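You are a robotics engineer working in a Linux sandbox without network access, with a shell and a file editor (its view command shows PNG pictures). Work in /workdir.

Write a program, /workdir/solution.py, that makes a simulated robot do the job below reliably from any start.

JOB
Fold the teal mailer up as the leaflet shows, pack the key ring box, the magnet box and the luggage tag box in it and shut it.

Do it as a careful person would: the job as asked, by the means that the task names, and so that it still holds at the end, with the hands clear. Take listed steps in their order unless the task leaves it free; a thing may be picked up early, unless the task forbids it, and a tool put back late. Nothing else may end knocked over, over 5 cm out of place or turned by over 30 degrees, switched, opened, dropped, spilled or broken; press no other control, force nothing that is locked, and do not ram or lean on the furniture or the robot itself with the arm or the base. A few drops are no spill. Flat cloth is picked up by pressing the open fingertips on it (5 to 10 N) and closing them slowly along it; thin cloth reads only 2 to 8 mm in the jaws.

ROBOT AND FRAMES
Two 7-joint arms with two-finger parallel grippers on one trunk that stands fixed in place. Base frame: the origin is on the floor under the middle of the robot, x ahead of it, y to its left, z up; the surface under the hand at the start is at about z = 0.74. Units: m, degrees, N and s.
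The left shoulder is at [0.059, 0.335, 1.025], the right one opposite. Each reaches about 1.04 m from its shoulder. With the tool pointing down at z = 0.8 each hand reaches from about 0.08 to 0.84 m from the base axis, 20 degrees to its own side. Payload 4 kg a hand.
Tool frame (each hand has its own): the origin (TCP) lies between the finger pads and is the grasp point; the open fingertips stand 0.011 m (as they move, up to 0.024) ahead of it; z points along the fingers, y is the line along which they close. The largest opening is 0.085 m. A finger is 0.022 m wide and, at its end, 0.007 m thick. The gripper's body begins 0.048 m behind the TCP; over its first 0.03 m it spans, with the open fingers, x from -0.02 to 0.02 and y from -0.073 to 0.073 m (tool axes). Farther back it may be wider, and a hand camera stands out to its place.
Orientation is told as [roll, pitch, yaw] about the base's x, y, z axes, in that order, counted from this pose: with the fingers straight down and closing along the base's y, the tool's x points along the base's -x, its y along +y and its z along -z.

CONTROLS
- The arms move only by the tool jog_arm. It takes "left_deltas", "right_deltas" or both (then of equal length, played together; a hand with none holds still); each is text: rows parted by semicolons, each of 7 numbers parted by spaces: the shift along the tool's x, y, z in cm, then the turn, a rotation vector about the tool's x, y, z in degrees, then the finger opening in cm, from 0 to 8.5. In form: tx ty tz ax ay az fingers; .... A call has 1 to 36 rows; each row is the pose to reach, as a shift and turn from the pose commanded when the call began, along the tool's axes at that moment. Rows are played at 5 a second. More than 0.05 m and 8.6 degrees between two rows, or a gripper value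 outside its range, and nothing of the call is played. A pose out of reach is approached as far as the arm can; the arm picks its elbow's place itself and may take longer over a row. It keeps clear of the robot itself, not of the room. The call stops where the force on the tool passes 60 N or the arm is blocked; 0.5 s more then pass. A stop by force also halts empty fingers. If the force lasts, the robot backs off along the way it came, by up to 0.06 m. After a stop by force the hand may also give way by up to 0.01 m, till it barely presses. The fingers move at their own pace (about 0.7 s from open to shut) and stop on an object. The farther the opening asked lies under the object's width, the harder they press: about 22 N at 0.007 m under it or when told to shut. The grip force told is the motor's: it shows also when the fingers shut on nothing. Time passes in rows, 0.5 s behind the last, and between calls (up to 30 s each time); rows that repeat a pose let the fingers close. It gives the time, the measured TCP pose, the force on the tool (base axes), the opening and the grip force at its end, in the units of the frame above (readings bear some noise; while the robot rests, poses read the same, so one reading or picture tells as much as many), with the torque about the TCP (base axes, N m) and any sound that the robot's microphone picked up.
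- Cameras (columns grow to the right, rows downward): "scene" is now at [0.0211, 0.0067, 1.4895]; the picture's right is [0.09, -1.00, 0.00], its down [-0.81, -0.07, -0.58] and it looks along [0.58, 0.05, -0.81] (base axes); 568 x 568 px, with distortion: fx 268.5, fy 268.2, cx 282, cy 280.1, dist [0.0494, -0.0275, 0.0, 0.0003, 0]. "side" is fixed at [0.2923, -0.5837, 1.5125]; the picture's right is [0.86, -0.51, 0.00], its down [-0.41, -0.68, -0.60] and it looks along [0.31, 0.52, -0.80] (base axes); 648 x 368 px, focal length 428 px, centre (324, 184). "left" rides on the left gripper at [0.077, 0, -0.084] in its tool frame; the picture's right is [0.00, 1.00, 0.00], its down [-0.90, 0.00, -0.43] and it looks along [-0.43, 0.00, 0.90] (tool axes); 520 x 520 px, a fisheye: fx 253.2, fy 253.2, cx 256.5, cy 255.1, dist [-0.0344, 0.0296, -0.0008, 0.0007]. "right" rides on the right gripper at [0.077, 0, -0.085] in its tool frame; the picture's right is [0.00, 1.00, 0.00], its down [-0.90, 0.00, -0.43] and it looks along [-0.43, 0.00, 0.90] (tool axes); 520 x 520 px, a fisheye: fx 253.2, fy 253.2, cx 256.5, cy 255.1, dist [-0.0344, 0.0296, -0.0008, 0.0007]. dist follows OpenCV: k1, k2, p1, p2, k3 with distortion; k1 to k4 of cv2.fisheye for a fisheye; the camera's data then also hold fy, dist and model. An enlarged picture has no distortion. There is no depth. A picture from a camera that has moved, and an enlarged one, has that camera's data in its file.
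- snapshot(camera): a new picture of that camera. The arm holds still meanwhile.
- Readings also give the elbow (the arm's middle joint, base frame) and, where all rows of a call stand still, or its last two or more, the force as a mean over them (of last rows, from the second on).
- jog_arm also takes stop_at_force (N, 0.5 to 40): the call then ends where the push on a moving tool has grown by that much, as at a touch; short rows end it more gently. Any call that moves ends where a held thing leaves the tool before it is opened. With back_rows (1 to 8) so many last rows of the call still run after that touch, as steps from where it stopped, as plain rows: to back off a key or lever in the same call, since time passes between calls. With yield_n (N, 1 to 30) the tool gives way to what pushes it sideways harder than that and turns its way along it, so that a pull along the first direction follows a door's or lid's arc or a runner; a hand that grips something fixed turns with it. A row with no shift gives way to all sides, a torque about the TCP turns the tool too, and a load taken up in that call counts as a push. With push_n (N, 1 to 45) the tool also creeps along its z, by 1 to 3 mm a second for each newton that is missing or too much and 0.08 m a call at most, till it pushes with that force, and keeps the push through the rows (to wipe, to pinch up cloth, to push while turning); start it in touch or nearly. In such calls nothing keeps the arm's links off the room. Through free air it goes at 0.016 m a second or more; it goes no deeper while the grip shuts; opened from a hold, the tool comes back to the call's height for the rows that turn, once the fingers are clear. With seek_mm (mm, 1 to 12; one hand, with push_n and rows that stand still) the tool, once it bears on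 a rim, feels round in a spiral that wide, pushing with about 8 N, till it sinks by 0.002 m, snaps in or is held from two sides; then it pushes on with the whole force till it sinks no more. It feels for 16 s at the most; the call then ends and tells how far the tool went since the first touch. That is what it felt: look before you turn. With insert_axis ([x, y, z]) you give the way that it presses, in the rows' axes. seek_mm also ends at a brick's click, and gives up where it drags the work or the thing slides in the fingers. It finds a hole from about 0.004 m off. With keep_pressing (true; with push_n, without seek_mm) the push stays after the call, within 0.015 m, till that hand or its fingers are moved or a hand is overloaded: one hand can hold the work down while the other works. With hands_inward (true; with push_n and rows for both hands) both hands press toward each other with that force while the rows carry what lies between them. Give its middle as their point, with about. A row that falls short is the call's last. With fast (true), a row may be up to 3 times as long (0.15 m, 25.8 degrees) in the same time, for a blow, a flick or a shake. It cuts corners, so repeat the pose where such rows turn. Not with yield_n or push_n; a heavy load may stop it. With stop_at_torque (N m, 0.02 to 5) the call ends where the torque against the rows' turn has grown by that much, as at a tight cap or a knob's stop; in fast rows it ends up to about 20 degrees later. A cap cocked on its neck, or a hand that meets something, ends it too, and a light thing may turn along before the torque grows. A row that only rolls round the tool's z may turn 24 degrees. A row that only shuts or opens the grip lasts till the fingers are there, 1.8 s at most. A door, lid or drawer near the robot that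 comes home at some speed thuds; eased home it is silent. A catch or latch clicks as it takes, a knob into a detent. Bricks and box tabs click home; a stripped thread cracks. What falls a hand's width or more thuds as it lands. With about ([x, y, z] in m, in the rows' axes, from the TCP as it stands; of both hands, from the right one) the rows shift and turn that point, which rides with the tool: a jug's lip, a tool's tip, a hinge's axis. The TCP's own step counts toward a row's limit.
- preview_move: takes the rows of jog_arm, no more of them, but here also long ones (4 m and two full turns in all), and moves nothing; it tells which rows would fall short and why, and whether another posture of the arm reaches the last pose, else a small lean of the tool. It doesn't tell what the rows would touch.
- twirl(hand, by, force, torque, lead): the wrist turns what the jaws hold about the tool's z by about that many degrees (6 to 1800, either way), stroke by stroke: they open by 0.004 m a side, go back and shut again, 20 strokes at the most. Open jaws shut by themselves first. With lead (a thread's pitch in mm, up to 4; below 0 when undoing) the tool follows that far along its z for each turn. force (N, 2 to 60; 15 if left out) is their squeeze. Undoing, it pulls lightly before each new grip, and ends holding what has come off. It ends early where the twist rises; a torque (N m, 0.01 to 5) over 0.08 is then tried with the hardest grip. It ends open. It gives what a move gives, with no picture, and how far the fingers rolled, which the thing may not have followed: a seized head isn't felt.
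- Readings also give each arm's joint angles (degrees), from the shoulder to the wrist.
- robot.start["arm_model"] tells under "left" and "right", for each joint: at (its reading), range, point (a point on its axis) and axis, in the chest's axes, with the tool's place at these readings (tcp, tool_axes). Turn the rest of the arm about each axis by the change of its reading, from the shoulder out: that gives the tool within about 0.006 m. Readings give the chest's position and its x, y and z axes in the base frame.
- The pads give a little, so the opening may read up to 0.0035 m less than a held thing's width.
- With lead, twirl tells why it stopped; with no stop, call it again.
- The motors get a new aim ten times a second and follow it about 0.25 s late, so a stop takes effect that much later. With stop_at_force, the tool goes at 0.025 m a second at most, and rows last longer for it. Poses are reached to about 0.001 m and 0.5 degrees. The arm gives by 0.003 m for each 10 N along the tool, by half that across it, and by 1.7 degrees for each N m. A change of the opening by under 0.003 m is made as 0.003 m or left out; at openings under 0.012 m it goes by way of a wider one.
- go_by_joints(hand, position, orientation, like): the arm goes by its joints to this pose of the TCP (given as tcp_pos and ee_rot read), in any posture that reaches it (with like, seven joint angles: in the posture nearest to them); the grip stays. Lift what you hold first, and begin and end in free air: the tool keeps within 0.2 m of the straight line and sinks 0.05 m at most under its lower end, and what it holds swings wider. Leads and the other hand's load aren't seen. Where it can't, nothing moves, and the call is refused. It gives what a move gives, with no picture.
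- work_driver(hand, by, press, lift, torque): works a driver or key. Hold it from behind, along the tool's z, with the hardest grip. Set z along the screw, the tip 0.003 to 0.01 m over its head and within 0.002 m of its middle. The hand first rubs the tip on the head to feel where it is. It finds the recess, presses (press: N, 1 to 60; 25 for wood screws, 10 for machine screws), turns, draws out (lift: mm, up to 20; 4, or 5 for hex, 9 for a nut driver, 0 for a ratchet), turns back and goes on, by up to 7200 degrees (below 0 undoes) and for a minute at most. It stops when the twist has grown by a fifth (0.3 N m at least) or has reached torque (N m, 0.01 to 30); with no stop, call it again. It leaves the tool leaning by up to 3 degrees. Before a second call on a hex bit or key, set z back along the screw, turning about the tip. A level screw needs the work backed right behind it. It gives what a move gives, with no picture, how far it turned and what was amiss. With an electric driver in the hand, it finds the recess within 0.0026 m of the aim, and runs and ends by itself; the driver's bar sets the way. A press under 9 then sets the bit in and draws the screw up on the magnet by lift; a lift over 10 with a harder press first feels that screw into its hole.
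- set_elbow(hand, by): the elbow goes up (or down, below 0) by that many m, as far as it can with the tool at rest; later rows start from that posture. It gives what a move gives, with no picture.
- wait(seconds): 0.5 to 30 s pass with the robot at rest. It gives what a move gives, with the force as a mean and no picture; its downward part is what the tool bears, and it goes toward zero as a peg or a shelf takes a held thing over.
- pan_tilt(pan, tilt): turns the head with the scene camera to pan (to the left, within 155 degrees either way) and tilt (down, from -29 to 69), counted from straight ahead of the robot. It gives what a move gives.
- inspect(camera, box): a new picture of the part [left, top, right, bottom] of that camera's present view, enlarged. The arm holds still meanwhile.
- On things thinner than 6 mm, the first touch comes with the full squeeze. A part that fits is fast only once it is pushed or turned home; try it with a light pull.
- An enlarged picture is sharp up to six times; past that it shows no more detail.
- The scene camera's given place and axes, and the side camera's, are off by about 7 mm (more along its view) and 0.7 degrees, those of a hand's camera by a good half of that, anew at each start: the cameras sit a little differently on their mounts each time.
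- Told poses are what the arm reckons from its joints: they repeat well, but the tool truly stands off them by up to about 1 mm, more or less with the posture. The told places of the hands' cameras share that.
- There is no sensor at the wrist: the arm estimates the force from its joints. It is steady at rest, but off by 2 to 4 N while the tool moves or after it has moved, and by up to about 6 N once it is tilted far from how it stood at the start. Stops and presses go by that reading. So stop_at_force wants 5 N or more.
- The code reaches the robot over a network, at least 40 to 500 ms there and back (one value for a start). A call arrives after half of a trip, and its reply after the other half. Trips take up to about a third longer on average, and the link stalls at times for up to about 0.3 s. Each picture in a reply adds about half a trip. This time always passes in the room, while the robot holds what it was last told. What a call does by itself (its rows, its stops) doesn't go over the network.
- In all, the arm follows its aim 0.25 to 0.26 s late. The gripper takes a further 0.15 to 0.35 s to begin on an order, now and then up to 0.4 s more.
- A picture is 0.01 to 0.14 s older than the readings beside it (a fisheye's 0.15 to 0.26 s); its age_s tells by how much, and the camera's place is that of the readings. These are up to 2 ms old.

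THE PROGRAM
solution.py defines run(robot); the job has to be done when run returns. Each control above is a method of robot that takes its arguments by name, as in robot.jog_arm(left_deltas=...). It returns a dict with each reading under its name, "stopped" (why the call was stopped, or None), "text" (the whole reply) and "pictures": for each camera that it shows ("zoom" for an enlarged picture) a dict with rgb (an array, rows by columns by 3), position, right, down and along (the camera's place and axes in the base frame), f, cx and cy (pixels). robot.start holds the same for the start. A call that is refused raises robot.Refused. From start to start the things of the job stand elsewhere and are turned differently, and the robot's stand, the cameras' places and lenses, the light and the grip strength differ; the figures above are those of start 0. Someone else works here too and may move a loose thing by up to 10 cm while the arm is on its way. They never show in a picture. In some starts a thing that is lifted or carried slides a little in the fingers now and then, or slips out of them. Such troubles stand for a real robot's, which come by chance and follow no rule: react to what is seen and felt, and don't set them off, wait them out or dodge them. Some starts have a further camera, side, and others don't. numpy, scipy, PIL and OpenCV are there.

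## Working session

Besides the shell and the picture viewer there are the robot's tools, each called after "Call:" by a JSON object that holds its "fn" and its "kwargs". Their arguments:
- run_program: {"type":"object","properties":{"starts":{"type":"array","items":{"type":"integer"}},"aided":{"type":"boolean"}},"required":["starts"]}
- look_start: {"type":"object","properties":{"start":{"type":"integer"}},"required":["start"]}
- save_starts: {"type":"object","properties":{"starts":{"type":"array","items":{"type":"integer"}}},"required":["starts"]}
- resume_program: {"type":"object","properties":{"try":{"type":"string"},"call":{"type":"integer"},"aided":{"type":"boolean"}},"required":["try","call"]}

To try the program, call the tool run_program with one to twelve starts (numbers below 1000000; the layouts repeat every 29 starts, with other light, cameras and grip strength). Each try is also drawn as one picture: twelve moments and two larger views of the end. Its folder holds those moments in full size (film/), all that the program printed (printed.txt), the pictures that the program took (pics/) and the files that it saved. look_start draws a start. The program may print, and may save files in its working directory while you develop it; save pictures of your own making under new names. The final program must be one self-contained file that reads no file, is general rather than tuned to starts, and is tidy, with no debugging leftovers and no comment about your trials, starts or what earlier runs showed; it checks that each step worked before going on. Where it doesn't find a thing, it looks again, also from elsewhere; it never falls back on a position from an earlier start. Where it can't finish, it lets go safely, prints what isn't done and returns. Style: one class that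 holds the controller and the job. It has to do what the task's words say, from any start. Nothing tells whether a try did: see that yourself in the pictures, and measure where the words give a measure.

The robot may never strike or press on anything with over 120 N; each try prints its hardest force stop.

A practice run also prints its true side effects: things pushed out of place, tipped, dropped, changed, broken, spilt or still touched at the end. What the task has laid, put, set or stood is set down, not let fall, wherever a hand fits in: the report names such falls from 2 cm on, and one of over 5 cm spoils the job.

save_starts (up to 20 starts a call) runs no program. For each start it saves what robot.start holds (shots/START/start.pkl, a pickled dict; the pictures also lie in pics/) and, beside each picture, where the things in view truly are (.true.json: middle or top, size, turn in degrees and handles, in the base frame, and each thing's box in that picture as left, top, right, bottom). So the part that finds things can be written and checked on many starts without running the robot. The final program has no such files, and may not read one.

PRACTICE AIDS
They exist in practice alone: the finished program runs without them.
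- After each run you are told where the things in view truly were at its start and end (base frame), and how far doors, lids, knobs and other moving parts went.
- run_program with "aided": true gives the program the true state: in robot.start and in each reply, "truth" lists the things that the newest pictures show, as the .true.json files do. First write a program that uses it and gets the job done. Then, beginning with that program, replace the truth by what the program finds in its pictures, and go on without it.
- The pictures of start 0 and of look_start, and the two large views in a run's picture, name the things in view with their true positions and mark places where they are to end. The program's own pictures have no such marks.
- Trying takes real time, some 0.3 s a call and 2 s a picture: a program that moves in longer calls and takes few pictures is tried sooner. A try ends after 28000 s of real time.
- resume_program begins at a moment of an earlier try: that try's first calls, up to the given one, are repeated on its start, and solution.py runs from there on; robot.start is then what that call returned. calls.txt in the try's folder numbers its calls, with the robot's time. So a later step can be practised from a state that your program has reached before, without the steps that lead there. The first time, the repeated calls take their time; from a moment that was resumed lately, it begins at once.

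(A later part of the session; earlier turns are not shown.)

```bash
cd /workdir && cat src/6_fold.py
```

```text
    # ------------------------------------------------------------------ folding

    @staticmethod
    def on_arc(length, angle, lean, up):
        """Where a finger meets a rising panel: at its edge, that far up the finger, or with the tip on its face."""
        if angle + lean > 90:
            length, up = length - up, 0
        return dict(y=-length * cos(angle) - 1.5 * sin(angle), z=1.5 + length * sin(angle) - 1.5 * cos(angle),
                    lean=lean, up=up)

    def pusher(self, origin, heading, opening=0, face=1, sign=1):
        """Poses for pushing with the fingers' narrow side, in a crease's frame whose y runs across the crease."""
        frame = turn(z=heading)

        def pose(y, z, lean=0, up=0, roll=0, yaw=0, finger=0):
            beside = sign * finger * (opening / 2 + 3)
            axes = frame @ turn(z=sign * yaw) @ turn(x=lean) @ turn(y=sign * roll) @ self.upright(90 * face)
            return self.tips_at(np.array([*origin, 0]) + frame @ [beside, y, z], axes, opening,
                                (11 * face, beside * face, -up))
        return pose

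    def raise_flat(self, hand, origin, heading, length, angle, lean_at, push, climb):
        """Lifts a flat panel's edge by friction, pressing on it with each finger in turn, and swings it up."""
        sign, frame, opening = SIDE[hand], turn(z=heading), 40
        pose, roll = self.pusher(origin, heading, opening, sign=sign), np.degrees(np.arcsin(climb / (opening + 12)))
        inward = self.axes @ frame[:, 1]

        def felt(finger, up=0):
            return (self.tips_now(hand, (11, sign * finger * (opening / 2 + 3), -up)) - [*origin, 0]) @ frame

        self.move(hand, pose(-length - 10, 80, yaw=-4, finger=-1), pose(-length - 7, 6, yaw=-4, finger=-1))
        self.move(hand, pose(-length - 7, -4, yaw=-4, finger=-1), step=2, stop_at_force=5)
        low = max(felt(0)[2], -1.5)
        self.move(hand, pose(-length - 1, low, yaw=-4, finger=-1), step=2)
        self.press(hand, push, [self.aim[hand]] * 6, inward)
        y = felt(-1)[1]
        self.press(hand, push, [pose(y, low + climb * t, roll=roll * t, yaw=-4, finger=-1)
                                for t in np.linspace(0, 1, 7)[1:]], inward)
        y = felt(-1)[1]
        self.press(hand, push, [pose(y, low + climb, roll=roll, yaw=yaw, finger=-1) for yaw in (-2, 0, 2, 4)], inward)
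        first = np.degrees((climb - 2) / length)
        gap = felt(1, climb - 2)[1] + length * cos(first) + 1.5 * sin(first)
        if abs(gap) > 6:
            raise self.Trouble('the finger lost the edge')
        pose = self.pusher(origin + gap * frame[:2, 1], heading, opening, sign=sign)
        rows = [pose(**self.on_arc(length, first + 20 * t, lean_at(first + 20 * t) * t, climb - 2 + (14 - climb) * t),
                     roll=roll * (1 - t), yaw=4 * (1 - t), finger=1) for t in np.linspace(0, 1, 11)[1:]]
        rows += [pose(**self.on_arc(length, a, lean_at(a), 12))
                 for a in np.linspace(first + 20, angle, int((angle - first - 20) / 4) + 2)[1:]]
        self.move(hand, *rows)
        return rows

    def check_fold(self, crease, least):
        if abs(self.folds[crease]) < least:
            raise self.Trouble(f'the {crease} stands at only {self.folds[crease]:.0f} degrees')

    def crease_back(self):
        """Breaks the back crease by lifting the floor against the held back wall."""
        self.look({'back wall': (-60, 60)})
        if abs(self.folds['back wall']) < 12:
            self.hold('left', lambda z: self.pose('left', (20, 83, z), 90, (30, 0)), 30, hover=70)
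            self.move('right', self.pose('right', (200, -60, 140), 90, opening=40))
            rows = self.raise_flat('right', (0, 51.5), 0, 166.2, 68, lambda a: np.clip((a - 10) / 3, 0, 15), 6, 12)
            self.move('right', *rows[:-15:-1], self.pose('right', (0, -150, 60), 90, opening=40))
            self.go_home('right')
            self.rise('left', 50)
            self.move('left', self.pose('left', (20, 20, 100), 90, (30, 0)))
            self.folds['back wall'] = -25
            self.look({'back wall': (-60, 60)})
            self.check_fold('back wall', 12)

    def crease_front(self):
        self.look({'front wall': (0, 75)})
        if self.folds['front wall'] < 24:
            self.hold('left', lambda z: self.pose('left', (15, 0, z), 90, (30, 0)), 35, hover=70)
            self.move('right', self.pose('right', (200, -60, 140), 90, opening=40))
            self.raise_flat('right', (0, -51.5), 0, 63.2, 80, lambda a: 8, 8, 9)
            self.move('right', self.pose('right', (0, -135, 50), 90, opening=40))
            self.go_home('right')
            self.folds['front wall'] = 40
            self.look({'front wall': (0, 75)})
            self.check_fold('front wall', 24)
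        self.go_home('left')

    def overfold(self, crease, sweep, first, most, least, wanted, scans=None):
        """Folds a crease well past square until it springs back no farther than to the least angle."""
        angle = first
        for seconds in (6, 12, 25):
            sweep(angle, seconds)
            self.folds[crease] = wanted
            self.look({crease: (30, 125), **(scans or {})})
            if self.folds[crease] >= least:
                return
            angle = min(angle + (wanted - self.folds[crease]) / 0.8, most)
        self.check_fold(crease, least - 10)

    def hold_side_panel(self):
        if not self.pressing['left']:
            self.move('left', self.pose('left', (200, 0, 200), 100, opening=64))
        self.hold('left', lambda z: self.pose('left', (166, 0, z), 0, (15, 0), 64), 38)

    def sweep_back_wall(self, angle, seconds):
        pose, start = self.pusher((-30, 51.5), 180), max(self.folds['back wall'] - 12, 8)

        def behind(length, a, up=0, lean=None):
            return pose(**self.on_arc(length, a, np.clip(0.36 * a - 13, -8, 25) if lean is None else lean, up), roll=-30)

        entry = behind(226, start, 15)
        raised = [behind(218.8, a, 15) for a in np.linspace(start, 122, int((122 - start) / 4) + 2)]
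        lowered = [behind(190, 122), behind(55, 122)]
        over = [behind(55, a, lean=25 - 0.4 * (a - 122)) for a in np.linspace(122, angle, 10)]
        self.move('right', self.pose('right', (200, 130, 270), 240), (entry[0] + 70 * UP, *entry[1:]), entry, *raised)
        self.move('right', *lowered, step=15)
        self.move('right', *over, step=4)
        self.call('wait', seconds=seconds + 4)
        leave = behind(226, 66, 15)
        self.move('right', *over[::-2], *lowered[::-1], *[behind(218.8, a, 15) for a in range(120, 66, -6)], leave,
                  (leave[0] + 50 * UP, *leave[1:]), step=20)
        self.go_home('right')

    def sweep_front_wall(self, angle, seconds):
        pose, start = self.pusher((-35, -51.5), 0, face=-1), min(self.folds['front wall'], 60) - 16
        entry = pose(**self.on_arc(70, start, 6, 10))
        rows = [pose(**self.on_arc(63.2, a, 6, 10)) for a in np.linspace(start, angle, int((angle - start) / 4))]
        outside = self.pose('right', (-35, -130, 90), 270)
        self.move('right', self.pose('right', (150, -100, 200), 240), outside, entry)
        self.move('right', *rows, step=5)
        self.call('wait', seconds=seconds + 4)
        self.move('right', *rows[:8:-2], outside, step=20)
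        self.go_home('right')

    def stand_wall(self, crease, sweep):
        self.hold_side_panel()
        self.look({crease: (9, 110)})
        if self.folds[crease] < 80:
            ears = {f'{hand} {crease.split()[0]} ear': (-45, 10) for hand in HANDS}
            self.overfold(crease, sweep, 158, 164, 80, 88, ears)

    def move_tray(self, leeway=30):
        """Slides the mailer by its front wall to where the hands have room all round it, unless it is near there."""
        station = np.array([min(self.far - 190, 490), STATION_Y, SQUARE])

        def astride(z, opening):
            return self.pose('right', (25, -51.5, z), 180, opening=opening)

        for _ in range(4):
            for hand in HANDS:
                self.go_home(hand)
            self.look()
            if np.linalg.norm((self.place - station) * [1, 1, 3]) < leeway:
                return
            self.move('right', self.pose('right', (150, -70, 200), 180, opening=45), astride(110, 45))
            if self.look() > 8:
                continue
            self.move('right', astride(40, 45), *[astride(40, 0)] * 6)
            self.place = station.copy()
            self.move('right', astride(40, 0), step=8)
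            self.move('right', *[astride(40, 30)] * 4, astride(120, 30), self.pose('right', (150, -70, 200), 180, opening=30))
        raise self.Trouble('the mailer does not follow the hand')

    def hold_floor(self, hand):
        if not self.pressing[hand]:
            self.move_tray()
            self.move(hand, self.pose(hand, (150, -40, 170), 230, (13, 0)))
        self.hold(hand, lambda z: self.pose(hand, (26, -8, z), 270, (10, -6)), 30)

    def leave_floor(self, hand):
        self.rise(hand, 110)
        self.move(hand, self.pose(hand, (190, -40, 170), 230, (13, 0)))
        self.go_home(hand)

    def fold_ear(self, hand, end):
        crease, sign = f'{hand} {end} ear', 1 if end == 'back' else -1

        def pose(angle):
            inside, outside = max(angle, 0), min(angle, 0)
            spot = np.array([95 + 31 * cos(inside) - 37 * (1 - cos(outside)),
                             sign * (51.5 - 31 * sin(inside) - 46.5 * sin(outside)), 0])
            return self.against(hand, spot, np.array([sin(inside), sign * cos(inside), 0]), EAR_POSTURES[end], angle, 7)

        def sweep(angle, seconds):
            rows = [pose(a) for a in np.linspace(-60, angle, 37)]
            place, axes, _ = rows[0]
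            self.move(hand, *[(place + self.axes @ [SIDE[hand] * x, 10 * sign, z], axes, 0)
                              for x, z in ((70, 110), (40, 30))], rows[0])
            self.move(hand, *rows, step=8)
            self.call('wait', seconds=seconds)
            self.move(hand, *rows[:19:-1], self.pose(hand, (170, 0, 40), 200, (40, 0)), step=12)
            self.move(hand, self.pose(hand, (260, -20, 90), 190, (30, 0)))
            self.go_home(hand)

        self.hold_floor(OTHER[hand])
        self.look({crease: (-45, 110)})
        if self.folds[crease] < 84:
            self.overfold(crease, sweep, 156, 166, 84, 92)

    def crease_side(self, hand):
        crease = f'{hand} outer wall'
        self.hold_floor(OTHER[hand])
        self.look({crease: (0, 75)})
        if self.folds[crease] < 27:
            self.raise_flat(hand, (98.2 * SIDE[hand], 0), 90 * SIDE[hand], 129.8, 88, lambda a: 20, 6, 12)
            self.move(hand, self.pose(hand, (240, 0, 130), 180, (10, 0), 40))
            self.go_home(hand)
            self.folds[crease] = 45
            self.look({crease: (0, 75)})
            self.check_fold(crease, 27)

    def roll_side(self, hand):
        """Stands a side wall up, rolls its inner half over the ears and presses its tab into the slot."""
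        def pose(x, z, lean, opening=60, face=6.3, up=0):
            return self.pose(hand, (x, -6, z), 270, (lean, -4), opening, (0, opening / 2 + face, -up))

        def standing(angle):
            length, up = (119.8, 0) if angle > 70 else (129.8, 10)
            return pose(98.2 + length * cos(angle) + 1.5 * sin(angle), 1.5 + length * sin(angle), 20, face=9, up=up)

        def hanging(angle):
            x = 91.4 - 42 * cos(angle) - 1.5 * sin(angle)
            return pose(x, 64.6 - 42 * sin(angle) + 1.5 * cos(angle), max(0, 15 - angle / 2), 100.5 - x, 0)

        self.hold_floor(OTHER[hand])
        self.look({f'{hand} outer wall': (20, 90)})
        self.move(hand, pose(250, 160, 20), pose(235, 50, 20, up=10), *[standing(a) for a in range(22, 91, 4)])
        self.move(hand, *[pose(98.2 + 54 * cos(a) + 2 * sin(a), 64.6 + 54 * sin(a) - 2 * cos(a), 20 - (a - 90) / 18)
                          for a in range(90, 181, 6)], step=10)
        self.leave_floor(OTHER[hand])
        self.clicked = False
        self.move(hand, *[hanging(a) for a in range(0, 91, 6)], step=10)
        locked = ['front wall', 'back wall'] * (hand == 'left') + [
            f'{hand} {part}' for part in ('outer wall', 'wall top', 'inner wall', 'front ear', 'back ear')]
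        self.folds.update(dict.fromkeys(['front wall', 'back wall'] + locked, 90.0))
        self.loose = [crease for crease in self.loose if crease not in locked]
        for x, opening in ((94.8, 7), (95.8, 2), (93.8, 7), (94.8, 2)):
            pinch = self.pose(hand, (x, -6, 24), 270, (0, -4), 10)[:2]
            self.move(hand, *[(*pinch, opening)] * 5)
            self.press(hand, 35, [self.aim[hand]] * 8)
            self.move(hand, (self.aim[hand][0] + 12 * UP, self.aim[hand][1], 20))
            self.resync(hand)
            if self.clicked:
                break
        self.move(hand, self.pose(hand, (94.8, -6, 110), 270, (0, -4), 26), self.pose(hand, (190, -40, 170), 230))
        self.go_home(hand)
        if not self.clicked:
            raise self.Trouble(f'the {hand} tab did not click')
```

```bash
cd /workdir && cat src/5_prepare.py
```

```text
    # ------------------------------------------------------------------ looking and making room

    def look(self, scans=None):
        """Updates the mailer's place and its loose creases; scans gives the range of those that may be far off."""
        scans = dict(scans or {})
        self.loose += [crease for crease in scans if crease not in self.loose]
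        if 'back wall' in self.loose:
            back = abs(self.folds['back wall'])
            scans = {'back wall': (back - 15 if back > 60 else -back - 9, back + 12), **scans}
        scans = {crease: np.arange(low, high + 1, 3.0) for crease, (low, high) in scans.items()}
        before, expected = self.place.copy(), dict(self.folds)
        for wider in (0, 30, 180):
            if wider:
                self.place, self.folds = before.copy(), dict(expected)
                self.search(self.snapshot('scene'), before[2] + np.arange(-wider, wider + 1, 5))
            view = self.close_up(np.vstack(self.outlines()))
            for reaches in ((12, 6), (4, 2.5)):
                self.fit([view], reaches=reaches)
                for crease, angles in scans.items():
                    self.scan(view, crease, angles)
            self.fit([view], self.loose, reaches=(8, 4, 2.5))
            if self.agreement(view) > 0.6:
                self.place[2] = SQUARE + wrap(self.place[2] - SQUARE)
                return np.linalg.norm((self.place - before)[:2]) + 2 * abs(wrap(self.place[2] - before[2]))
        self.place, self.folds = before, expected
        raise self.Trouble('the mailer is not in sight')

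    def survey(self):
        """Finds the blank, the table and the boxes, and learns how the cameras sit on their mounts."""
        for hand in HANDS:
            self.go_home(hand)
        self.call('pan_tilt', pan=0, tilt=55)
        self.overview = self.snapshot('scene')
        self.search(self.overview, np.arange(0, 360, 6))
        self.fit([self.overview], reaches=(4, 2))
        self.survey_table()
        self.look()
        views = [self.close_up(np.vstack(self.outlines()))]
        middle = self.point(0, 35, 0)
        for hand in HANDS:
            for camera, height in ((10, 150), (90, 300), (170, 150)):
                place = [np.clip(middle[0], 400, self.far - 220), np.clip(middle[1], -60, 60), TABLE + height]
                self.move(hand, (np.array(place), self.upright(SIDE[hand] * camera), 85))
                self.call('wait', seconds=0.5)
                views.append(self.snapshot(hand))
            self.go_home(hand)
        if self.look() > 2:
            raise self.Trouble('the blank was moved meanwhile')
        self.fit(views, cameras=list(self.mounts), reaches=(16, 16, 8, 4, 2, 2))
        if min(self.agreement(view) for view in views) < 0.5:
            raise self.Trouble('the cameras do not agree')
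        self.overview = self.snapshot('scene')
        self.survey_table()

    def find_box(self, name):
        """Looks for a box on the table with the head camera, then from above with the hands' cameras."""
        xs, ys = np.arange(self.edge - 50, self.far + 200, 3), np.arange(-800.0, 800, 3)
        found = self.spot_box(self.snapshot('scene'), name, xs, ys)
        for hand, y in (('left', 380), ('right', -380), ('left', 100), ('right', -100)):
            if found is None:
                self.move(hand, (np.array([self.edge + 200, y, TABLE + 330]), self.upright(90 * SIDE[hand]), 85))
                self.call('wait', seconds=0.5)
                found = self.spot_box(self.snapshot(hand), name, xs, ys)
                self.go_home(hand)
        if found is None:
            raise self.Trouble(f'the {name} is not in sight')
        self.boxes[name] = found

    def grip_pose(self, box, height, camera, lean, opening):
        """The pose with the fingertips at a height on both sides of a box, leaning toward the hand's camera."""
        axes = turn(z=camera) @ turn(y=lean) @ self.upright(0)
        return np.array([*box[:2], TABLE + height]) - axes @ self.tips(opening), axes, opening

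    def grip_for(self, box, leans):
        """A hand, a camera bearing and a lean with which a box can be reached, or None."""
        hand = 'left' if box[1] > STATION_Y else 'right'
        inward, shoulder = 90 * SIDE[hand], np.array([59, -335 * SIDE[hand], 1025])
        bearings = sorted((inward + wrap(box[2] + end - inward) for end in (90, 270)), key=lambda b: abs(b - inward))
        for lean in leans:
            for camera in bearings:
                place, axes, _ = self.grip_pose(box, 4, camera, lean, 50)
                if abs(camera - inward) < 115 and 265 < np.linalg.norm(place - 310 * axes[:, 2] - shoulder) < 680:
                    return hand, camera, lean
        return None

    def pick(self, name, leans):
        """Takes a box by its long sides, after a last look from close by."""
        width = BOXES[name][0]
        self.find_box(name)
        for _ in range(4):
            box = self.boxes[name]
            grip = self.grip_for(box, leans)
            if grip is None:
                raise self.Trouble(f'the {name} is out of reach')
            hand, camera, lean = grip
            self.move(hand, self.grip_pose(box, 200, 90 * SIDE[hand], 0, 85), self.grip_pose(box, 70, camera, lean, 85))
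            self.call('wait', seconds=0.5)
            around = np.arange(-170.0, 170, 2)
            seen = self.spot_box(self.snapshot(hand), name, box[0] + around, box[1] + around)
            if seen is None:
                raise self.Trouble(f'the {name} is gone')
            self.boxes[name] = seen
            if np.linalg.norm((seen - box)[:2]) < 12 and abs(wrap(seen[2] - box[2])) < 8:
                break
        else:
            raise self.Trouble(f'the {name} keeps moving')
        grip = Grip(name, hand, camera + wrap(seen[2] - box[2]), lean, 3 + 11 * abs(sin(lean)))
        self.move(hand, self.grip_pose(seen, 30, grip.camera, lean, width + 22))
        if self.move(hand, self.grip_pose(seen, grip.height, grip.camera, lean, width + 22), step=5, stop_at_force=12):
            raise self.Trouble(f'a finger came down on the {name}')
        self.move(hand, *[self.grip_pose(seen, grip.height, grip.camera, lean, width + 6)] * 3)
        self.carrying = grip
        self.move(hand, *[self.carried(seen, 0, grip.camera)] * 5)
        self.check_grip()
        return grip

    def carried(self, xy, height, camera):
        """The pose that has the underside of the box in the jaws at this height over the table."""
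        grip, width = self.carrying, BOXES[self.carrying.name][0]
        return *self.grip_pose(xy, grip.height + height, camera, grip.lean, width)[:2], width - 6

    def check_grip(self):
        name, hand = self.carrying[:2]
        if abs(self.measured(hand)[2] - BOXES[name][0] + 1) > 3.5:
            self.carrying = None
            raise self.Trouble(f'the {name} is not in the jaws')

    def set_down(self, xy, camera):
        """Sets the box in the jaws down on the table."""
        name, hand = self.carrying[:2]
        self.move(hand, self.carried(xy, 15, camera), step=25)
        self.check_grip()
        self.move(hand, self.carried(xy, 0, camera), step=4, stop_at_force=8)
        self.jaws(hand, BOXES[name][0] + 20)
        self.carrying = None
        self.go_home(hand)

    def in_the_way(self, xy):
        """Whether a box here would lie in the blank's path or under the hands' work."""
        rim = self.rim(self.point(0, 0, 500))[0][:, :2]
        swept = np.vstack(np.linspace(rim, rim + self.turning_place() - self.point(0, 35, 0)[:2], 8))
        return abs(xy[1] - STATION_Y) < 355 or np.min(np.linalg.norm(swept - xy, axis=1)) < 65

    def parking_place(self, name):
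        """The nearest bare place for a box that is out of the way and easy to reach."""
        box, others = self.boxes[name], [box for other, box in self.boxes.items() if other != name]
        side = np.sign(box[1] - STATION_Y)
        spots = [np.array([x, STATION_Y + side * y, 0]) for x in np.arange(self.edge + 70, self.far - 70, 15)
                 for y in range(365, 520, 15)]
        for spot in sorted(spots, key=lambda spot: np.linalg.norm((spot - box)[:2])):
            if (spot[1] < self.left_edge - 110 and self.grip_for(spot, PACKING_LEANS) and not self.in_the_way(spot[:2])
                    and all(np.linalg.norm((spot - other)[:2]) > 115 for other in others)):
                return spot
        raise self.Trouble(f'there is no room for the {name}')

    def park(self, name):
        """Sets a box aside if it is in the way or cannot be packed from where it lies."""
        self.find_box(name)
        if not self.in_the_way(self.boxes[name][:2]) and self.grip_for(self.boxes[name], PACKING_LEANS):
            return
        self.parking_place(name)
        grip = self.pick(name, (0, -10, 10, -20, 20, -30, 30))
        spot, inward = self.parking_place(name), 90 * SIDE[grip.hand]
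        self.move(grip.hand, self.carried(self.boxes[name], 25, grip.camera), self.carried(spot, 25, inward), step=25)
        self.set_down(spot, inward)
        self.boxes[name] = spot

    def turning_place(self):
        return np.array([min(self.far - 255, 550), STATION_Y])

    def hold(self, hand, pose_at, force, top=3, hover=110):
        """Presses down on the right spot of the mailer; pose_at gives the hand's pose for a height of the fingertips."""
        for _ in range(6):
            if self.pressing[hand]:
                self.look()
                if np.linalg.norm((self.measured(hand)[0] - pose_at(top)[0])[:2]) < 6:
                    return
                self.rise(hand, 12)
            else:
                self.move(hand, pose_at(hover))
                if self.look() > 8:
                    continue
            self.move(hand, pose_at(top + 9))
            self.touch(hand, pose_at(top - 8))
            self.press(hand, force)
        raise self.Trouble(f'the {hand} hand does not get hold of the mailer')

    def shift_blank(self, goal):
        """Drags the blank under one pressing hand until its middle lies at the goal."""
        hand = 'left' if self.point(0, 35, 0)[1] > STATION_Y else 'right'
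        self.hold(hand, lambda z: self.tips_at((0, 35, z), self.upright(90 * SIDE[hand] - self.place[2]), 60), 15)
        for _ in range(4):
            shift = np.r_[goal - self.point(0, 35, 0)[:2], 0]
            if np.linalg.norm(shift) < 4 or np.linalg.norm(self.tips_now(hand)[:2] - [0, 35]) > 45:
                break
            place, axes, opening = self.aim[hand]
            self.press(hand, 15, [(place + shift, axes, opening)], step=8)
            self.place = self.place + 0.85 * shift
            self.look()
        self.go_home(hand)

    def turn_blank(self, swing):
        """Turns the blank about its middle between the pressing fingertips of both hands."""
        for hand in HANDS:
            def pose_at(z):
                bearing = -swing / 2 - self.place[2]
                return self.tips_at(turn(z=bearing) @ [0, -115 * SIDE[hand], z] + [0, 35, 0], self.upright(bearing))
            self.hold(hand, pose_at, 15)
        middle = (self.aim['left'][0] + self.aim['right'][0]) / 2
        turns = [turn(z=angle) for angle in np.linspace(0, swing, int(abs(swing) / 3) + 3)[1:]]
        rows = {hand: [(middle + by @ (place - middle), by @ axes, 0) for by in turns]
                for hand, (place, axes, _) in self.aim.items()}
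        self.call('jog_arm', push_n=15, **{hand + '_deltas': self.deltas(hand, rows[hand]) for hand in HANDS})
        self.place = np.array([*(middle - turn(z=0.8 * swing) @ (middle - self.point(0, 0, 0)))[:2], self.place[2] + 0.8 * swing])
        for hand in HANDS:
            self.aim[hand] = (*self.measured(hand)[:2], 0)
            self.pressing[hand] = True
        for hand in HANDS:
            self.rise(hand, 60)
        for hand in HANDS:
            place, axes, _ = self.aim[hand]
            self.move(hand, (place + [0, -150 * SIDE[hand], 150], axes, 0))
            self.go_home(hand)

    def slide_blank(self):
        """Turns the blank to face the robot and slides it to where the hands reach all round it."""
        x = self.edge + 140 if self.edge + 140 <= 440 else min(self.edge + 95, 440)
        for _ in range(12):
            self.look()
            swing = SQUARE - self.place[2]
            goal = self.turning_place() if abs(swing) > 3 else np.array([x + 35, STATION_Y])
            if np.linalg.norm(self.point(0, 35, 0)[:2] - goal) > (20 if abs(swing) > 3 else 6):
                self.shift_blank(goal)
            elif abs(swing) > 3:
                self.turn_blank(np.clip(1.2 * swing, -92, 92))
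            else:
                return
        raise self.Trouble('the blank does not follow the hands')
```

```bash
cd /workdir && cat src/7_finish.py dev/aid.py mk.py dev/x1.py lg.sh
```

```text
    # ------------------------------------------------------------------ packing

    def lies_inside(self, hand, name):
        """Whether the hand's camera sees the box on the pile in the mailer, clear of the wings' and the flap's way."""
        self.move(hand, self.pose(hand, (150, -40, 170), 230, opening=85), self.pose(hand, (0, 10, 150), 270, (0, -10), 85))
        self.call('wait', seconds=0.5)
        seen = self.spot_box(self.snapshot(hand), name, self.place[0] + np.arange(-75.0, 75, 1.5),
                             self.place[1] + np.arange(-140.0, 140, 1.5), 3 + BOX_HEIGHT * (len(self.packed) + 1))
        self.move(hand, self.pose(hand, (190, -40, 170), 230, opening=85))
        self.go_home(hand)
        if seen is None:
            return False
        corners = np.array([(-1, -1, 0), (-1, 1, 0), (1, -1, 0), (1, 1, 0)]) * [*BOXES[name], 0] / 2
        x, y, _ = self.local(corners @ turn(z=seen[2]).T + [*seen[:2], TABLE]).T
        self.note('corners', x.min(), x.max(), y.min(), y.max())
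        return np.abs(x).max() < 84 and -46 < y.min() and y.max() < 54

    def pack(self, name):
        """Carries a box into the mailer and sets it down on the floor or on the box before it."""
        self.move_tray()
        if name in self.handled and self.lies_inside('right', name):
            self.packed.append(name)
            return
        grip = self.pick(name, PACKING_LEANS)
        self.handled.add(name)
        hand, width, level = grip.hand, BOXES[name][0], 3 + BOX_HEIGHT * len(self.packed)

        def over(x, y, height):
            return self.carried(self.point(SIDE[hand] * x, y, 0), height, self.place[2] + 270)

        self.move(hand, self.carried(self.boxes[name], 25, grip.camera),
                  self.carried(self.boxes[name], 30, 110 * SIDE[hand]), over(210, -20, 30), step=30)
        self.check_grip()
        self.look()
        self.call('wait', seconds=0.5)
        place, axes, _ = self.measured(hand)
        grasp = place + axes @ self.tips(width) + (BOX_HEIGHT - grip.height) * UP
        turned = turn(z=self.place[2] + self.boxes[name][2] - grip.camera - 90)
        top, turned, match = self.fit_box(self.snapshot(hand), name, grasp, turned, (1, 5, 3, 4, 0.5, 1))
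        slid = (top - grasp) @ self.axes if match > 0.6 else np.zeros(3)
        self.note('in hand', name, slid, match, np.degrees(np.arccos(turned[2, 2])))
        y = 2 - slid[1]
        self.move(hand, over(170, y, 80), over(0, y, 80), over(0, y, 70), step=30)
        self.check_grip()
        self.touch(hand, over(0, y, level - 8), 7)
        if self.tips_now(hand)[2] > level + grip.height + 8:
            raise self.Trouble(f'the {name} caught on something')
        self.jaws(hand, width + 14)
        self.carrying = None
        self.rise(hand, 140 - level)
        if not self.lies_inside(hand, name):
            raise self.Trouble(f'the {name} does not lie in the mailer as it should')
        self.packed.append(name)

    # ------------------------------------------------------------------ shutting

    def hold_wall(self):
        if not self.pressing['left']:
            self.move_tray()
            self.move('left', self.pose('left', (170, 0, 150), 180, (35, 0), 60))
        self.hold('left', lambda z: self.pose('left', (99.7 + 0.6 * max(z - 75, 0), 0, z), 180, (35, 0), 60, (5, 0, 0)),
                  25, top=66, hover=120)

    def fold_wing(self, hand):
        other, crease = OTHER[hand], f'{hand} wing'

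        def holding(z, opening):
            return self.pose(other, (40 + 0.21 * (z - 160), 55.5, z), 180, (12, 0), opening)

        def pose(angle):
            spot = np.array([87 + 34 * cos(angle), 54 - 34 * sin(angle), 116])
            return self.against(hand, spot, np.array([sin(angle), cos(angle), 0]), WING_POSTURES, angle)

        def sweep(angle, seconds):
            rows = [pose(a) for a in np.linspace(-24, angle, 31)]
            self.move(other, self.pose(other, (190, 20, 270), 200, (12, 0), 50), holding(255, 50), holding(160, 50))
            self.move(other, *[holding(160, 0)] * 6)
            self.move(hand, (rows[0][0] + self.axes @ [90 * SIDE[hand], 0, 40], *rows[0][1:]), rows[0])
            self.move(hand, *rows, step=8)
            self.call('wait', seconds=seconds)
            self.move(hand, *rows[:14:-1], self.pose(hand, (220, -40, 150), 270, (20, 0)), step=12)
            self.go_home(hand)
            self.move(other, *[holding(160, 40)] * 3, holding(255, 40), self.pose(other, (190, 20, 270), 200, (12, 0), 40))
            self.go_home(other)

        self.move_tray()
        self.look({'lid': (-20, 20), crease: (-6, 110)})
        if self.folds[crease] < 83:
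            self.overfold(crease, sweep, 155, 165, 83, 88)

    def on_flap(self, lid, flap, opening=0, depth=20):
        """The right hand's pose that grips the flap from its free edge, at these angles of lid and flap."""
        spot = (20, 51.5 - 99.8 * sin(lid) - depth * sin(lid + flap), 64.6 + 99.8 * cos(lid) + depth * cos(lid + flap))
        return self.tips_at(spot, turn(x=lid + flap) @ self.upright(180), opening)

    def astride(self, lid, flap, lean=None):
        """The right hand's pose with one open finger on the flap's back and the other on the lid."""
        corner = np.array([51.5 - 99.8 * sin(lid), 64.6 + 99.8 * cos(lid)])
        along, off_flap = np.array([-sin(lid + flap), cos(lid + flap)]), np.array([cos(lid + flap), sin(lid + flap)])
        for lean in np.arange(-30, 80, 0.25) if lean is None else [lean]:
            across, up = np.array([cos(lean), sin(lean)]), np.array([-sin(lean), cos(lean)])
            thickness = -min(0, -6.3 * across @ off_flap, (7 * up - 13 * across) @ off_flap)
            tip = corner + 32 * along + (1.5 + thickness) * off_flap
            if (tip + 45 * across - corner) @ [cos(lid), sin(lid)] >= 1.5:
                break
        return self.pose('right', (25, *tip), 180, (0, -lean), 45, (0, -22.5, 0))

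    def on_lid(self, lid, back, lean=0):
        length = 99.8 - back
        spot = (25, 51.5 - length * sin(lid) + 1.5 * cos(lid), 64.6 + length * cos(lid) + 1.5 * sin(lid))
        return self.pose('right', spot, 180, (0, -lean), 45, (0, 22.5, 0))

    def fold_flap(self):
        self.hold_wall()
        self.look({'lid': (-30, 20), 'flap': (-6, 110)})
        self.move('right', self.pose('right', (190, 20, 280), 180, (10, 0), 45), self.on_flap(0, 0, 45, 80),
                  self.on_flap(0, 0, 45))
        self.move('right', *[self.on_flap(0, 0)] * 6)
        self.move('right', *[self.on_flap(*key) for key in self.blend([(0, 0), (-25, 70), (-45, 135)], 29)])
        self.call('wait', seconds=6)
        self.move('right', *[self.on_flap(*key) for key in self.blend([(-45, 135), (-15, 80)], 15)])
        self.move('right', *[self.on_flap(-15, 80, 40)] * 4, self.on_flap(-15, 80, 40, 68),
                  self.pose('right', (20, -5, 230), 180, (0, -45), 45), self.pose('right', (200, -20, 260), 180, (0, 0), 45))
        self.go_home('right')
        self.folds.update(lid=-16.0, flap=78.0)
        self.look({'lid': (-40, 20), 'flap': (30, 110)})
        self.check_fold('flap', 55)

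    def shut_lid(self):
        self.hold_wall()
        self.move('right', self.pose('right', (200, 20, 260), 180, (0, 0), 45),
                  self.pose('right', (25, 50, 230), 180, (0, -20), 45))
        self.move('right', *[self.astride(*key) for key in self.blend([(-18, 50, 15), (-8, 85, 20), (15, 105, 15)], 13)],
                  self.astride(25, 111, 10))
        self.move('right', *[self.astride(*key) for key in self.blend([(35, 116), (55, 116), (68, 110)], 17)], step=12)
        self.move('right', self.on_lid(70, 35, 5), self.on_lid(74, 20), self.on_lid(80, 18), self.on_lid(85, 18), step=6)
        self.touch('right', self.on_lid(100, 18))
        self.press('right', 12, [self.aim['right']] * 8)
        self.go_home('right')
        self.go_home('left')
        self.folds.update(lid=90.0, flap=90.0)
        self.call('wait', seconds=5)
        self.look({'lid': (30, 96)})
        self.check_fold('lid', 85)

    # ------------------------------------------------------------------ the job

    def note(self, *what):
        pass

    def insist(self, what, step, *arguments):
        """Runs a step, and again from free air if it does not work; tells whether it is done."""
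        for attempt in range(4):
            try:
                if attempt:
                    self.let_go()
                step(*arguments)
                return True
            except self.Trouble as trouble:
                self.note('TROUBLE', trouble)
                print(f'While trying to {what}: {trouble}.')
        return False

    def steps(self):
        yield 'survey the table', self.survey
        for name in BOXES:
            yield f'find the {name}', self.find_box, name
        for name in BOXES:
            yield f'set the {name} aside', self.park, name
        yield 'slide the blank into reach', self.slide_blank
        yield 'crease the back wall', self.crease_back
        yield 'crease the front wall', self.crease_front
        yield 'stand the back wall up', self.stand_wall, 'back wall', self.sweep_back_wall
        yield 'stand the front wall up', self.stand_wall, 'front wall', self.sweep_front_wall
        yield 'move the mailer out', self.move_tray, 12
        for hand in ('right', 'left'):
            for end in ('back', 'front'):
                yield f'fold the {hand} {end} ear in', self.fold_ear, hand, end
        for hand in ('left', 'right'):
            yield f'raise the {hand} side wall', self.crease_side, hand
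        for hand in ('right', 'left'):
            yield f'roll the {hand} side wall in', self.roll_side, hand
        for name in BOXES:
            yield f'pack the {name}', self.pack, name
        for hand in ('right', 'left'):
            yield f'fold the {hand} wing in', self.fold_wing, hand
        yield 'fold the flap', self.fold_flap
        yield 'shut the lid', self.shut_lid

    def run(self):
        steps = list(self.steps())
        for index, step in enumerate(steps):
            if not self.insist(*step):
                self.insist('let go', self.let_go)
                print('Not done: ' + ', '.join(what for what, *_ in steps[index:]) + '.')
                return
        print('The mailer is folded, packed and shut.')


def run(robot):
    MailerJob(robot).run()


import pickle as _pk, time as _time, traceback as _tb, base64 as _b64
np.set_printoptions(suppress=True, linewidth=250, precision=1)
KEEP = ('mounts', 'whites', 'prints', 'place', 'boxes', 'packed', 'loose', 'handled', 'carrying', 'clicked', 'pressing', 'folds', 'aim', 'edge', 'far', 'left_edge', 'grip', 'rolled', 'stiff')
def short(n): return ''.join(w[0] for w in n.split())
class Counter:
    def __init__(s, robot, job): s.r = robot; s.job = job; s.start = robot.start; s.Refused = robot.Refused
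    def __getattr__(s, k):
        def f(**a):
            j = s.job; j.n += 1; r = getattr(s.r, k)(**a)
            if r.get('truth'):
                for t in r['truth']: j.T[t['name'].replace('teal mailer ', '').replace('tuck ', '').replace('lid wing', 'wing')] = dict(t, n=j.n)
            if r.get('pictures'): j.pic = (r['pictures'], a.get('camera'))
            if 'left_elbow' in r and k in ('jog_arm', 'go_by_joints'):
                j.elbow = max(j.elbow, r['left_elbow'][1])
                for h in HANDS:
                    if h + '_deltas' in a or a.get('hand') == h:
                        j.log('   %d %s %s tip %s F %s w %.1f q %s %s %s' % (j.n, k[:3], h, j.local(j.pose_of(r, h)), np.array(r[h + '_wrist_force']), r[h + '_opening'] * 1000, np.round(r[h + '_joint angles']).astype(int), (r['stopped'] or '')[:70], r.get('heard') or ''))
                if 'out of reach' in r['text']: j.log('!! REACH', [l for l in r['text'].split('\n') if 'out of reach' in l][0][:220])
                if r.get('heard') and 'click' not in r['heard']: j.log('!! HEARD', r['heard'])
            return r
        return f
class Dev(MailerJob):
    def __init__(s, robot):
        s.T = {}; s.n = 0; s.elbow = 0; s.k = 0; s.f = open('log.txt', 'w'); s.views = []
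        super().__init__(Counter(robot, s))
    def pose_of(s, r, h):
        R = Rotation.from_euler('xyz', r[h + '_ee_rot'], degrees=True).as_matrix() @ FINGERS_DOWN
        return 1000 * np.array(r[h + '_tcp_pos']) + R @ s.tips(min(85, 1000 * r[h + '_opening']))
    def log(s, *a): print(*a, file=s.f, flush=True)
    def note(s, *a): s.log('!! TROUBLE', s.n, s.what, '|', a[1]) if a[0] == 'TROUBLE' else s.log(' note', *a)
    def state(s): 
        d = {k: getattr(s, k) for k in KEEP if hasattr(s, k)}
        d['carrying'] = None
        if s.overview: d['overview'] = {k: v for k, v in s.overview.items() if np.size(v) < 20}
        return d
    def prepare(s, picture, camera):
        v = super().prepare(picture, camera); s.k += 1
        _pk.dump(dict(pic=dict(picture, rgb=cv2.imencode('.png', picture['rgb'])[1]), camera=camera, state=s.state(), T=s.T, step=getattr(s, 'what', ''), scans=getattr(s, 'scans', None),
                      reading={k: v for k, v in s.reading.items() if k.startswith(HANDS)}), open('view_%04d.pkl' % s.n, 'wb'))
        return v
    chunk = 0
    def play(s, hand, rows, **o):
        if not s.chunk or o: return super().play(hand, rows, **o)
        for k in range(0, len(rows), s.chunk):
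            super().play(hand, rows[k:k + s.chunk]); s.tell(hand)
    def tell(s, hand):
        s.log(' @', s.n, hand[0], s.tips_now(hand).round(), 'F', np.array(s.reading['left_wrist_force']).round(), np.array(s.reading['right_wrist_force']).round(), s.true_place().round(), ' '.join('%s=%.0f' % (short(k), t['now']) for k, t in sorted(s.T.items()) if 'now' in t and abs(t['now']) > 1.4 and t['n'] == s.n))
    def true_place(s):
        m = s.T['teal mailer']; yaw = m['yaw']; c = np.array(m['centre'][:2]) * 1000
        if all(k in s.T and s.T[k]['n'] == m['n'] for k in ('left outer wall', 'right outer wall')):
            d = np.array(s.T['right outer wall']['pivot']) - s.T['left outer wall']['pivot']; yaw = yaw + wrap(np.degrees(np.arctan2(d[1], d[0])) - yaw) / 2
        return np.r_[c, SQUARE + wrap(yaw - SQUARE)]
    def true_folds(s): return {k: t['now'] for k, t in s.T.items() if 'now' in t}
    def angles(s): return ' '.join('%s=%.0f' % (short(k), v) for k, v in sorted(s.true_folds().items()) if abs(v) > 1.4)
    def agreement(s, view): s.q = super().agreement(view); return s.q
    def look(s, scans=None):
        s.scans = scans or {}; before = s.place.copy(); fail = None; n0 = s.n
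        try: moved = super().look(scans)
        except s.Trouble as e: fail = e
        s.scans = None
        if 'teal mailer' not in s.T:
            if fail: raise fail
            return moved
        tp, tf = s.true_place(), s.true_folds(); e = s.place - tp; e[2] = wrap(e[2])
        errs = {c: (round(s.folds[c]), round(tf[c])) for c in s.loose if c in tf and s.T[c]['n'] == s.n}
        if 'back wall' in errs and s.T['teal mailer']['tilt'] > 8: tf['back wall'] *= -1; errs['back wall'] = (errs['back wall'][0], round(tf['back wall'])); tp[:2] -= 51.5 * (1 - cos(tf['back wall'])) * s.axes[:2, 1]; e = s.place - tp
        errs = {c: v for c, v in errs.items() if c in (scans or {}) or abs(v[0] - v[1]) > 4}
        calibrated = s.mounts['scene'].any()
        bad = fail or (calibrated and (np.linalg.norm(e[:2]) > 3.5 or abs(e[2]) > 1.5)) or any(abs(a - b) > 6 for c, (a, b) in errs.items() if c in (scans or {}))
        s.log('!! VISION' if bad else ' look', s.n, 'x%d' % (s.n - n0), tp, 'err', e, 'q %.2f' % s.q, {short(c): v for c, v in errs.items()}, 'tilt', s.T['teal mailer']['tilt'], '|', s.angles())
        if bad and TRUST:
            s.place = tp; s.folds.update({c: tf[c] for c in errs})
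            return np.linalg.norm((tp - before)[:2]) + 2 * abs(wrap(tp[2] - before[2]))
        if fail: raise fail
        return moved
    def spot_box(s, view, name, *a, **k):
        b = super().spot_box(view, name, *a, **k)
        if name in s.T:
            t = s.T[name]; tp = np.r_[np.array(t['centre'][:2]) * 1000, t['yaw']]
            s.log(' box' if b is not None and np.linalg.norm((b - tp)[:2]) < 5 else '!! BOX', s.n, short(name), view['camera'], tp, 'z', t['centre'][2], 'tilt', t['tilt'], 'err', None if b is None else wrap(b - tp), 'm %.2f' % getattr(s, 'last_match', 0))
        return b
    def inside(s):
        tp = s.true_place()
        return {short(n): np.r_[(turn(z=-tp[2]) @ (np.array(s.T[n]['centre']) * 1000 - [*tp[:2], TABLE])), wrap(s.T[n]['yaw'] - tp[2], 180), s.T[n]['tilt']].round().astype(int).tolist() for n in BOXES if n in s.T}
    def run(s):
        steps = list(s.steps()); first = 0
        if STATE:
            st = _pk.loads(_b64.b64decode(STATE)); first, s.n = st.pop('index'), st.pop('n'); s.__dict__.update(st)
            s.packed = list(s.packed)
            s.overview['teal'] = np.zeros((568, 568))
        t0 = _time.time()
        for index, step in list(enumerate(steps))[first:]:
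            s.what = step[0]
            if STOP and s.what.startswith(STOP): break
            _pk.dump(dict(s.state(), index=index, n=s.n), open('state_%02d.pkl' % index, 'wb')); s.log('== %d %s (call %d)' % (index, s.what, s.n)); s.elbow = 0
            try:
                if not s.insist(*step): s.log('!! GAVE UP', s.what); print('gave up', index); s.insist('let go', s.let_go); break
            except Exception: s.log('!! CRASH', _tb.format_exc()); print(_tb.format_exc().strip().split('\n')[-1][:200]); break
            if index == 0: s.log(' table', s.edge, s.far, s.left_edge, s.mounts)
            if s.elbow > 0.47: s.log('!! ELBOW', s.elbow, 'wall', s.left_edge)
            if 'box' in s.what and s.packed and s.T: s.log(' inside', s.inside())
        if s.T: s.log('END', s.angles(), s.inside(), 'sim %.0f s' % s.reading['t'], 'real %.0f' % (_time.time() - t0), 'calls', s.n)
def run(robot):
    Dev(robot).run()
import sys,glob,base64,pickle
src=''.join(open(f).read() for f in sorted(glob.glob('/workdir/src/[0-9]_*.py')))
a=dict(x.split('=') for x in sys.argv[1:] if '=' in x)
if 'final' not in sys.argv:
    st=None
    if 'run' in a:
        raw=open(sorted(glob.glob('/workdir/runs/%s*'%a['run']))[0]+'/state_%02d.pkl'%int(a['step']),'rb').read(); st=base64.b64encode(raw).decode(); print('resume call',pickle.loads(raw)['n'])
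    src+='\nTRUST=%s\nSTOP=%r\nSTATE=%r\n'%(a.get('trust','1'),a.get('stop'),st)+open('/workdir/dev/aid.py').read()
    if 'extra' in a: src+=open(a['extra']).read()
compile(src,'solution.py','exec'); open('/workdir/solution.py','w').write(src)
def steps(s):
    L=list(MailerJob.steps(s))
    def ear(h,e):
        s.hold_floor(OTHER[h]); s.chunk=4; s.fold_ear(h,e); s.chunk=0
    L[13]=('e1',ear,'right','back'); L[14]=('e2',ear,'right','front'); return L[:15]
Dev.steps=steps
#!/bin/bash
# lg.sh RUN : flagged lines and the end
for r in "$@"; do for d in /workdir/runs/${r}_*; do echo "## $(basename $d)"; grep "^!!\|^END" $d/log.txt | cut -c1-${W:-230}; done; done
```

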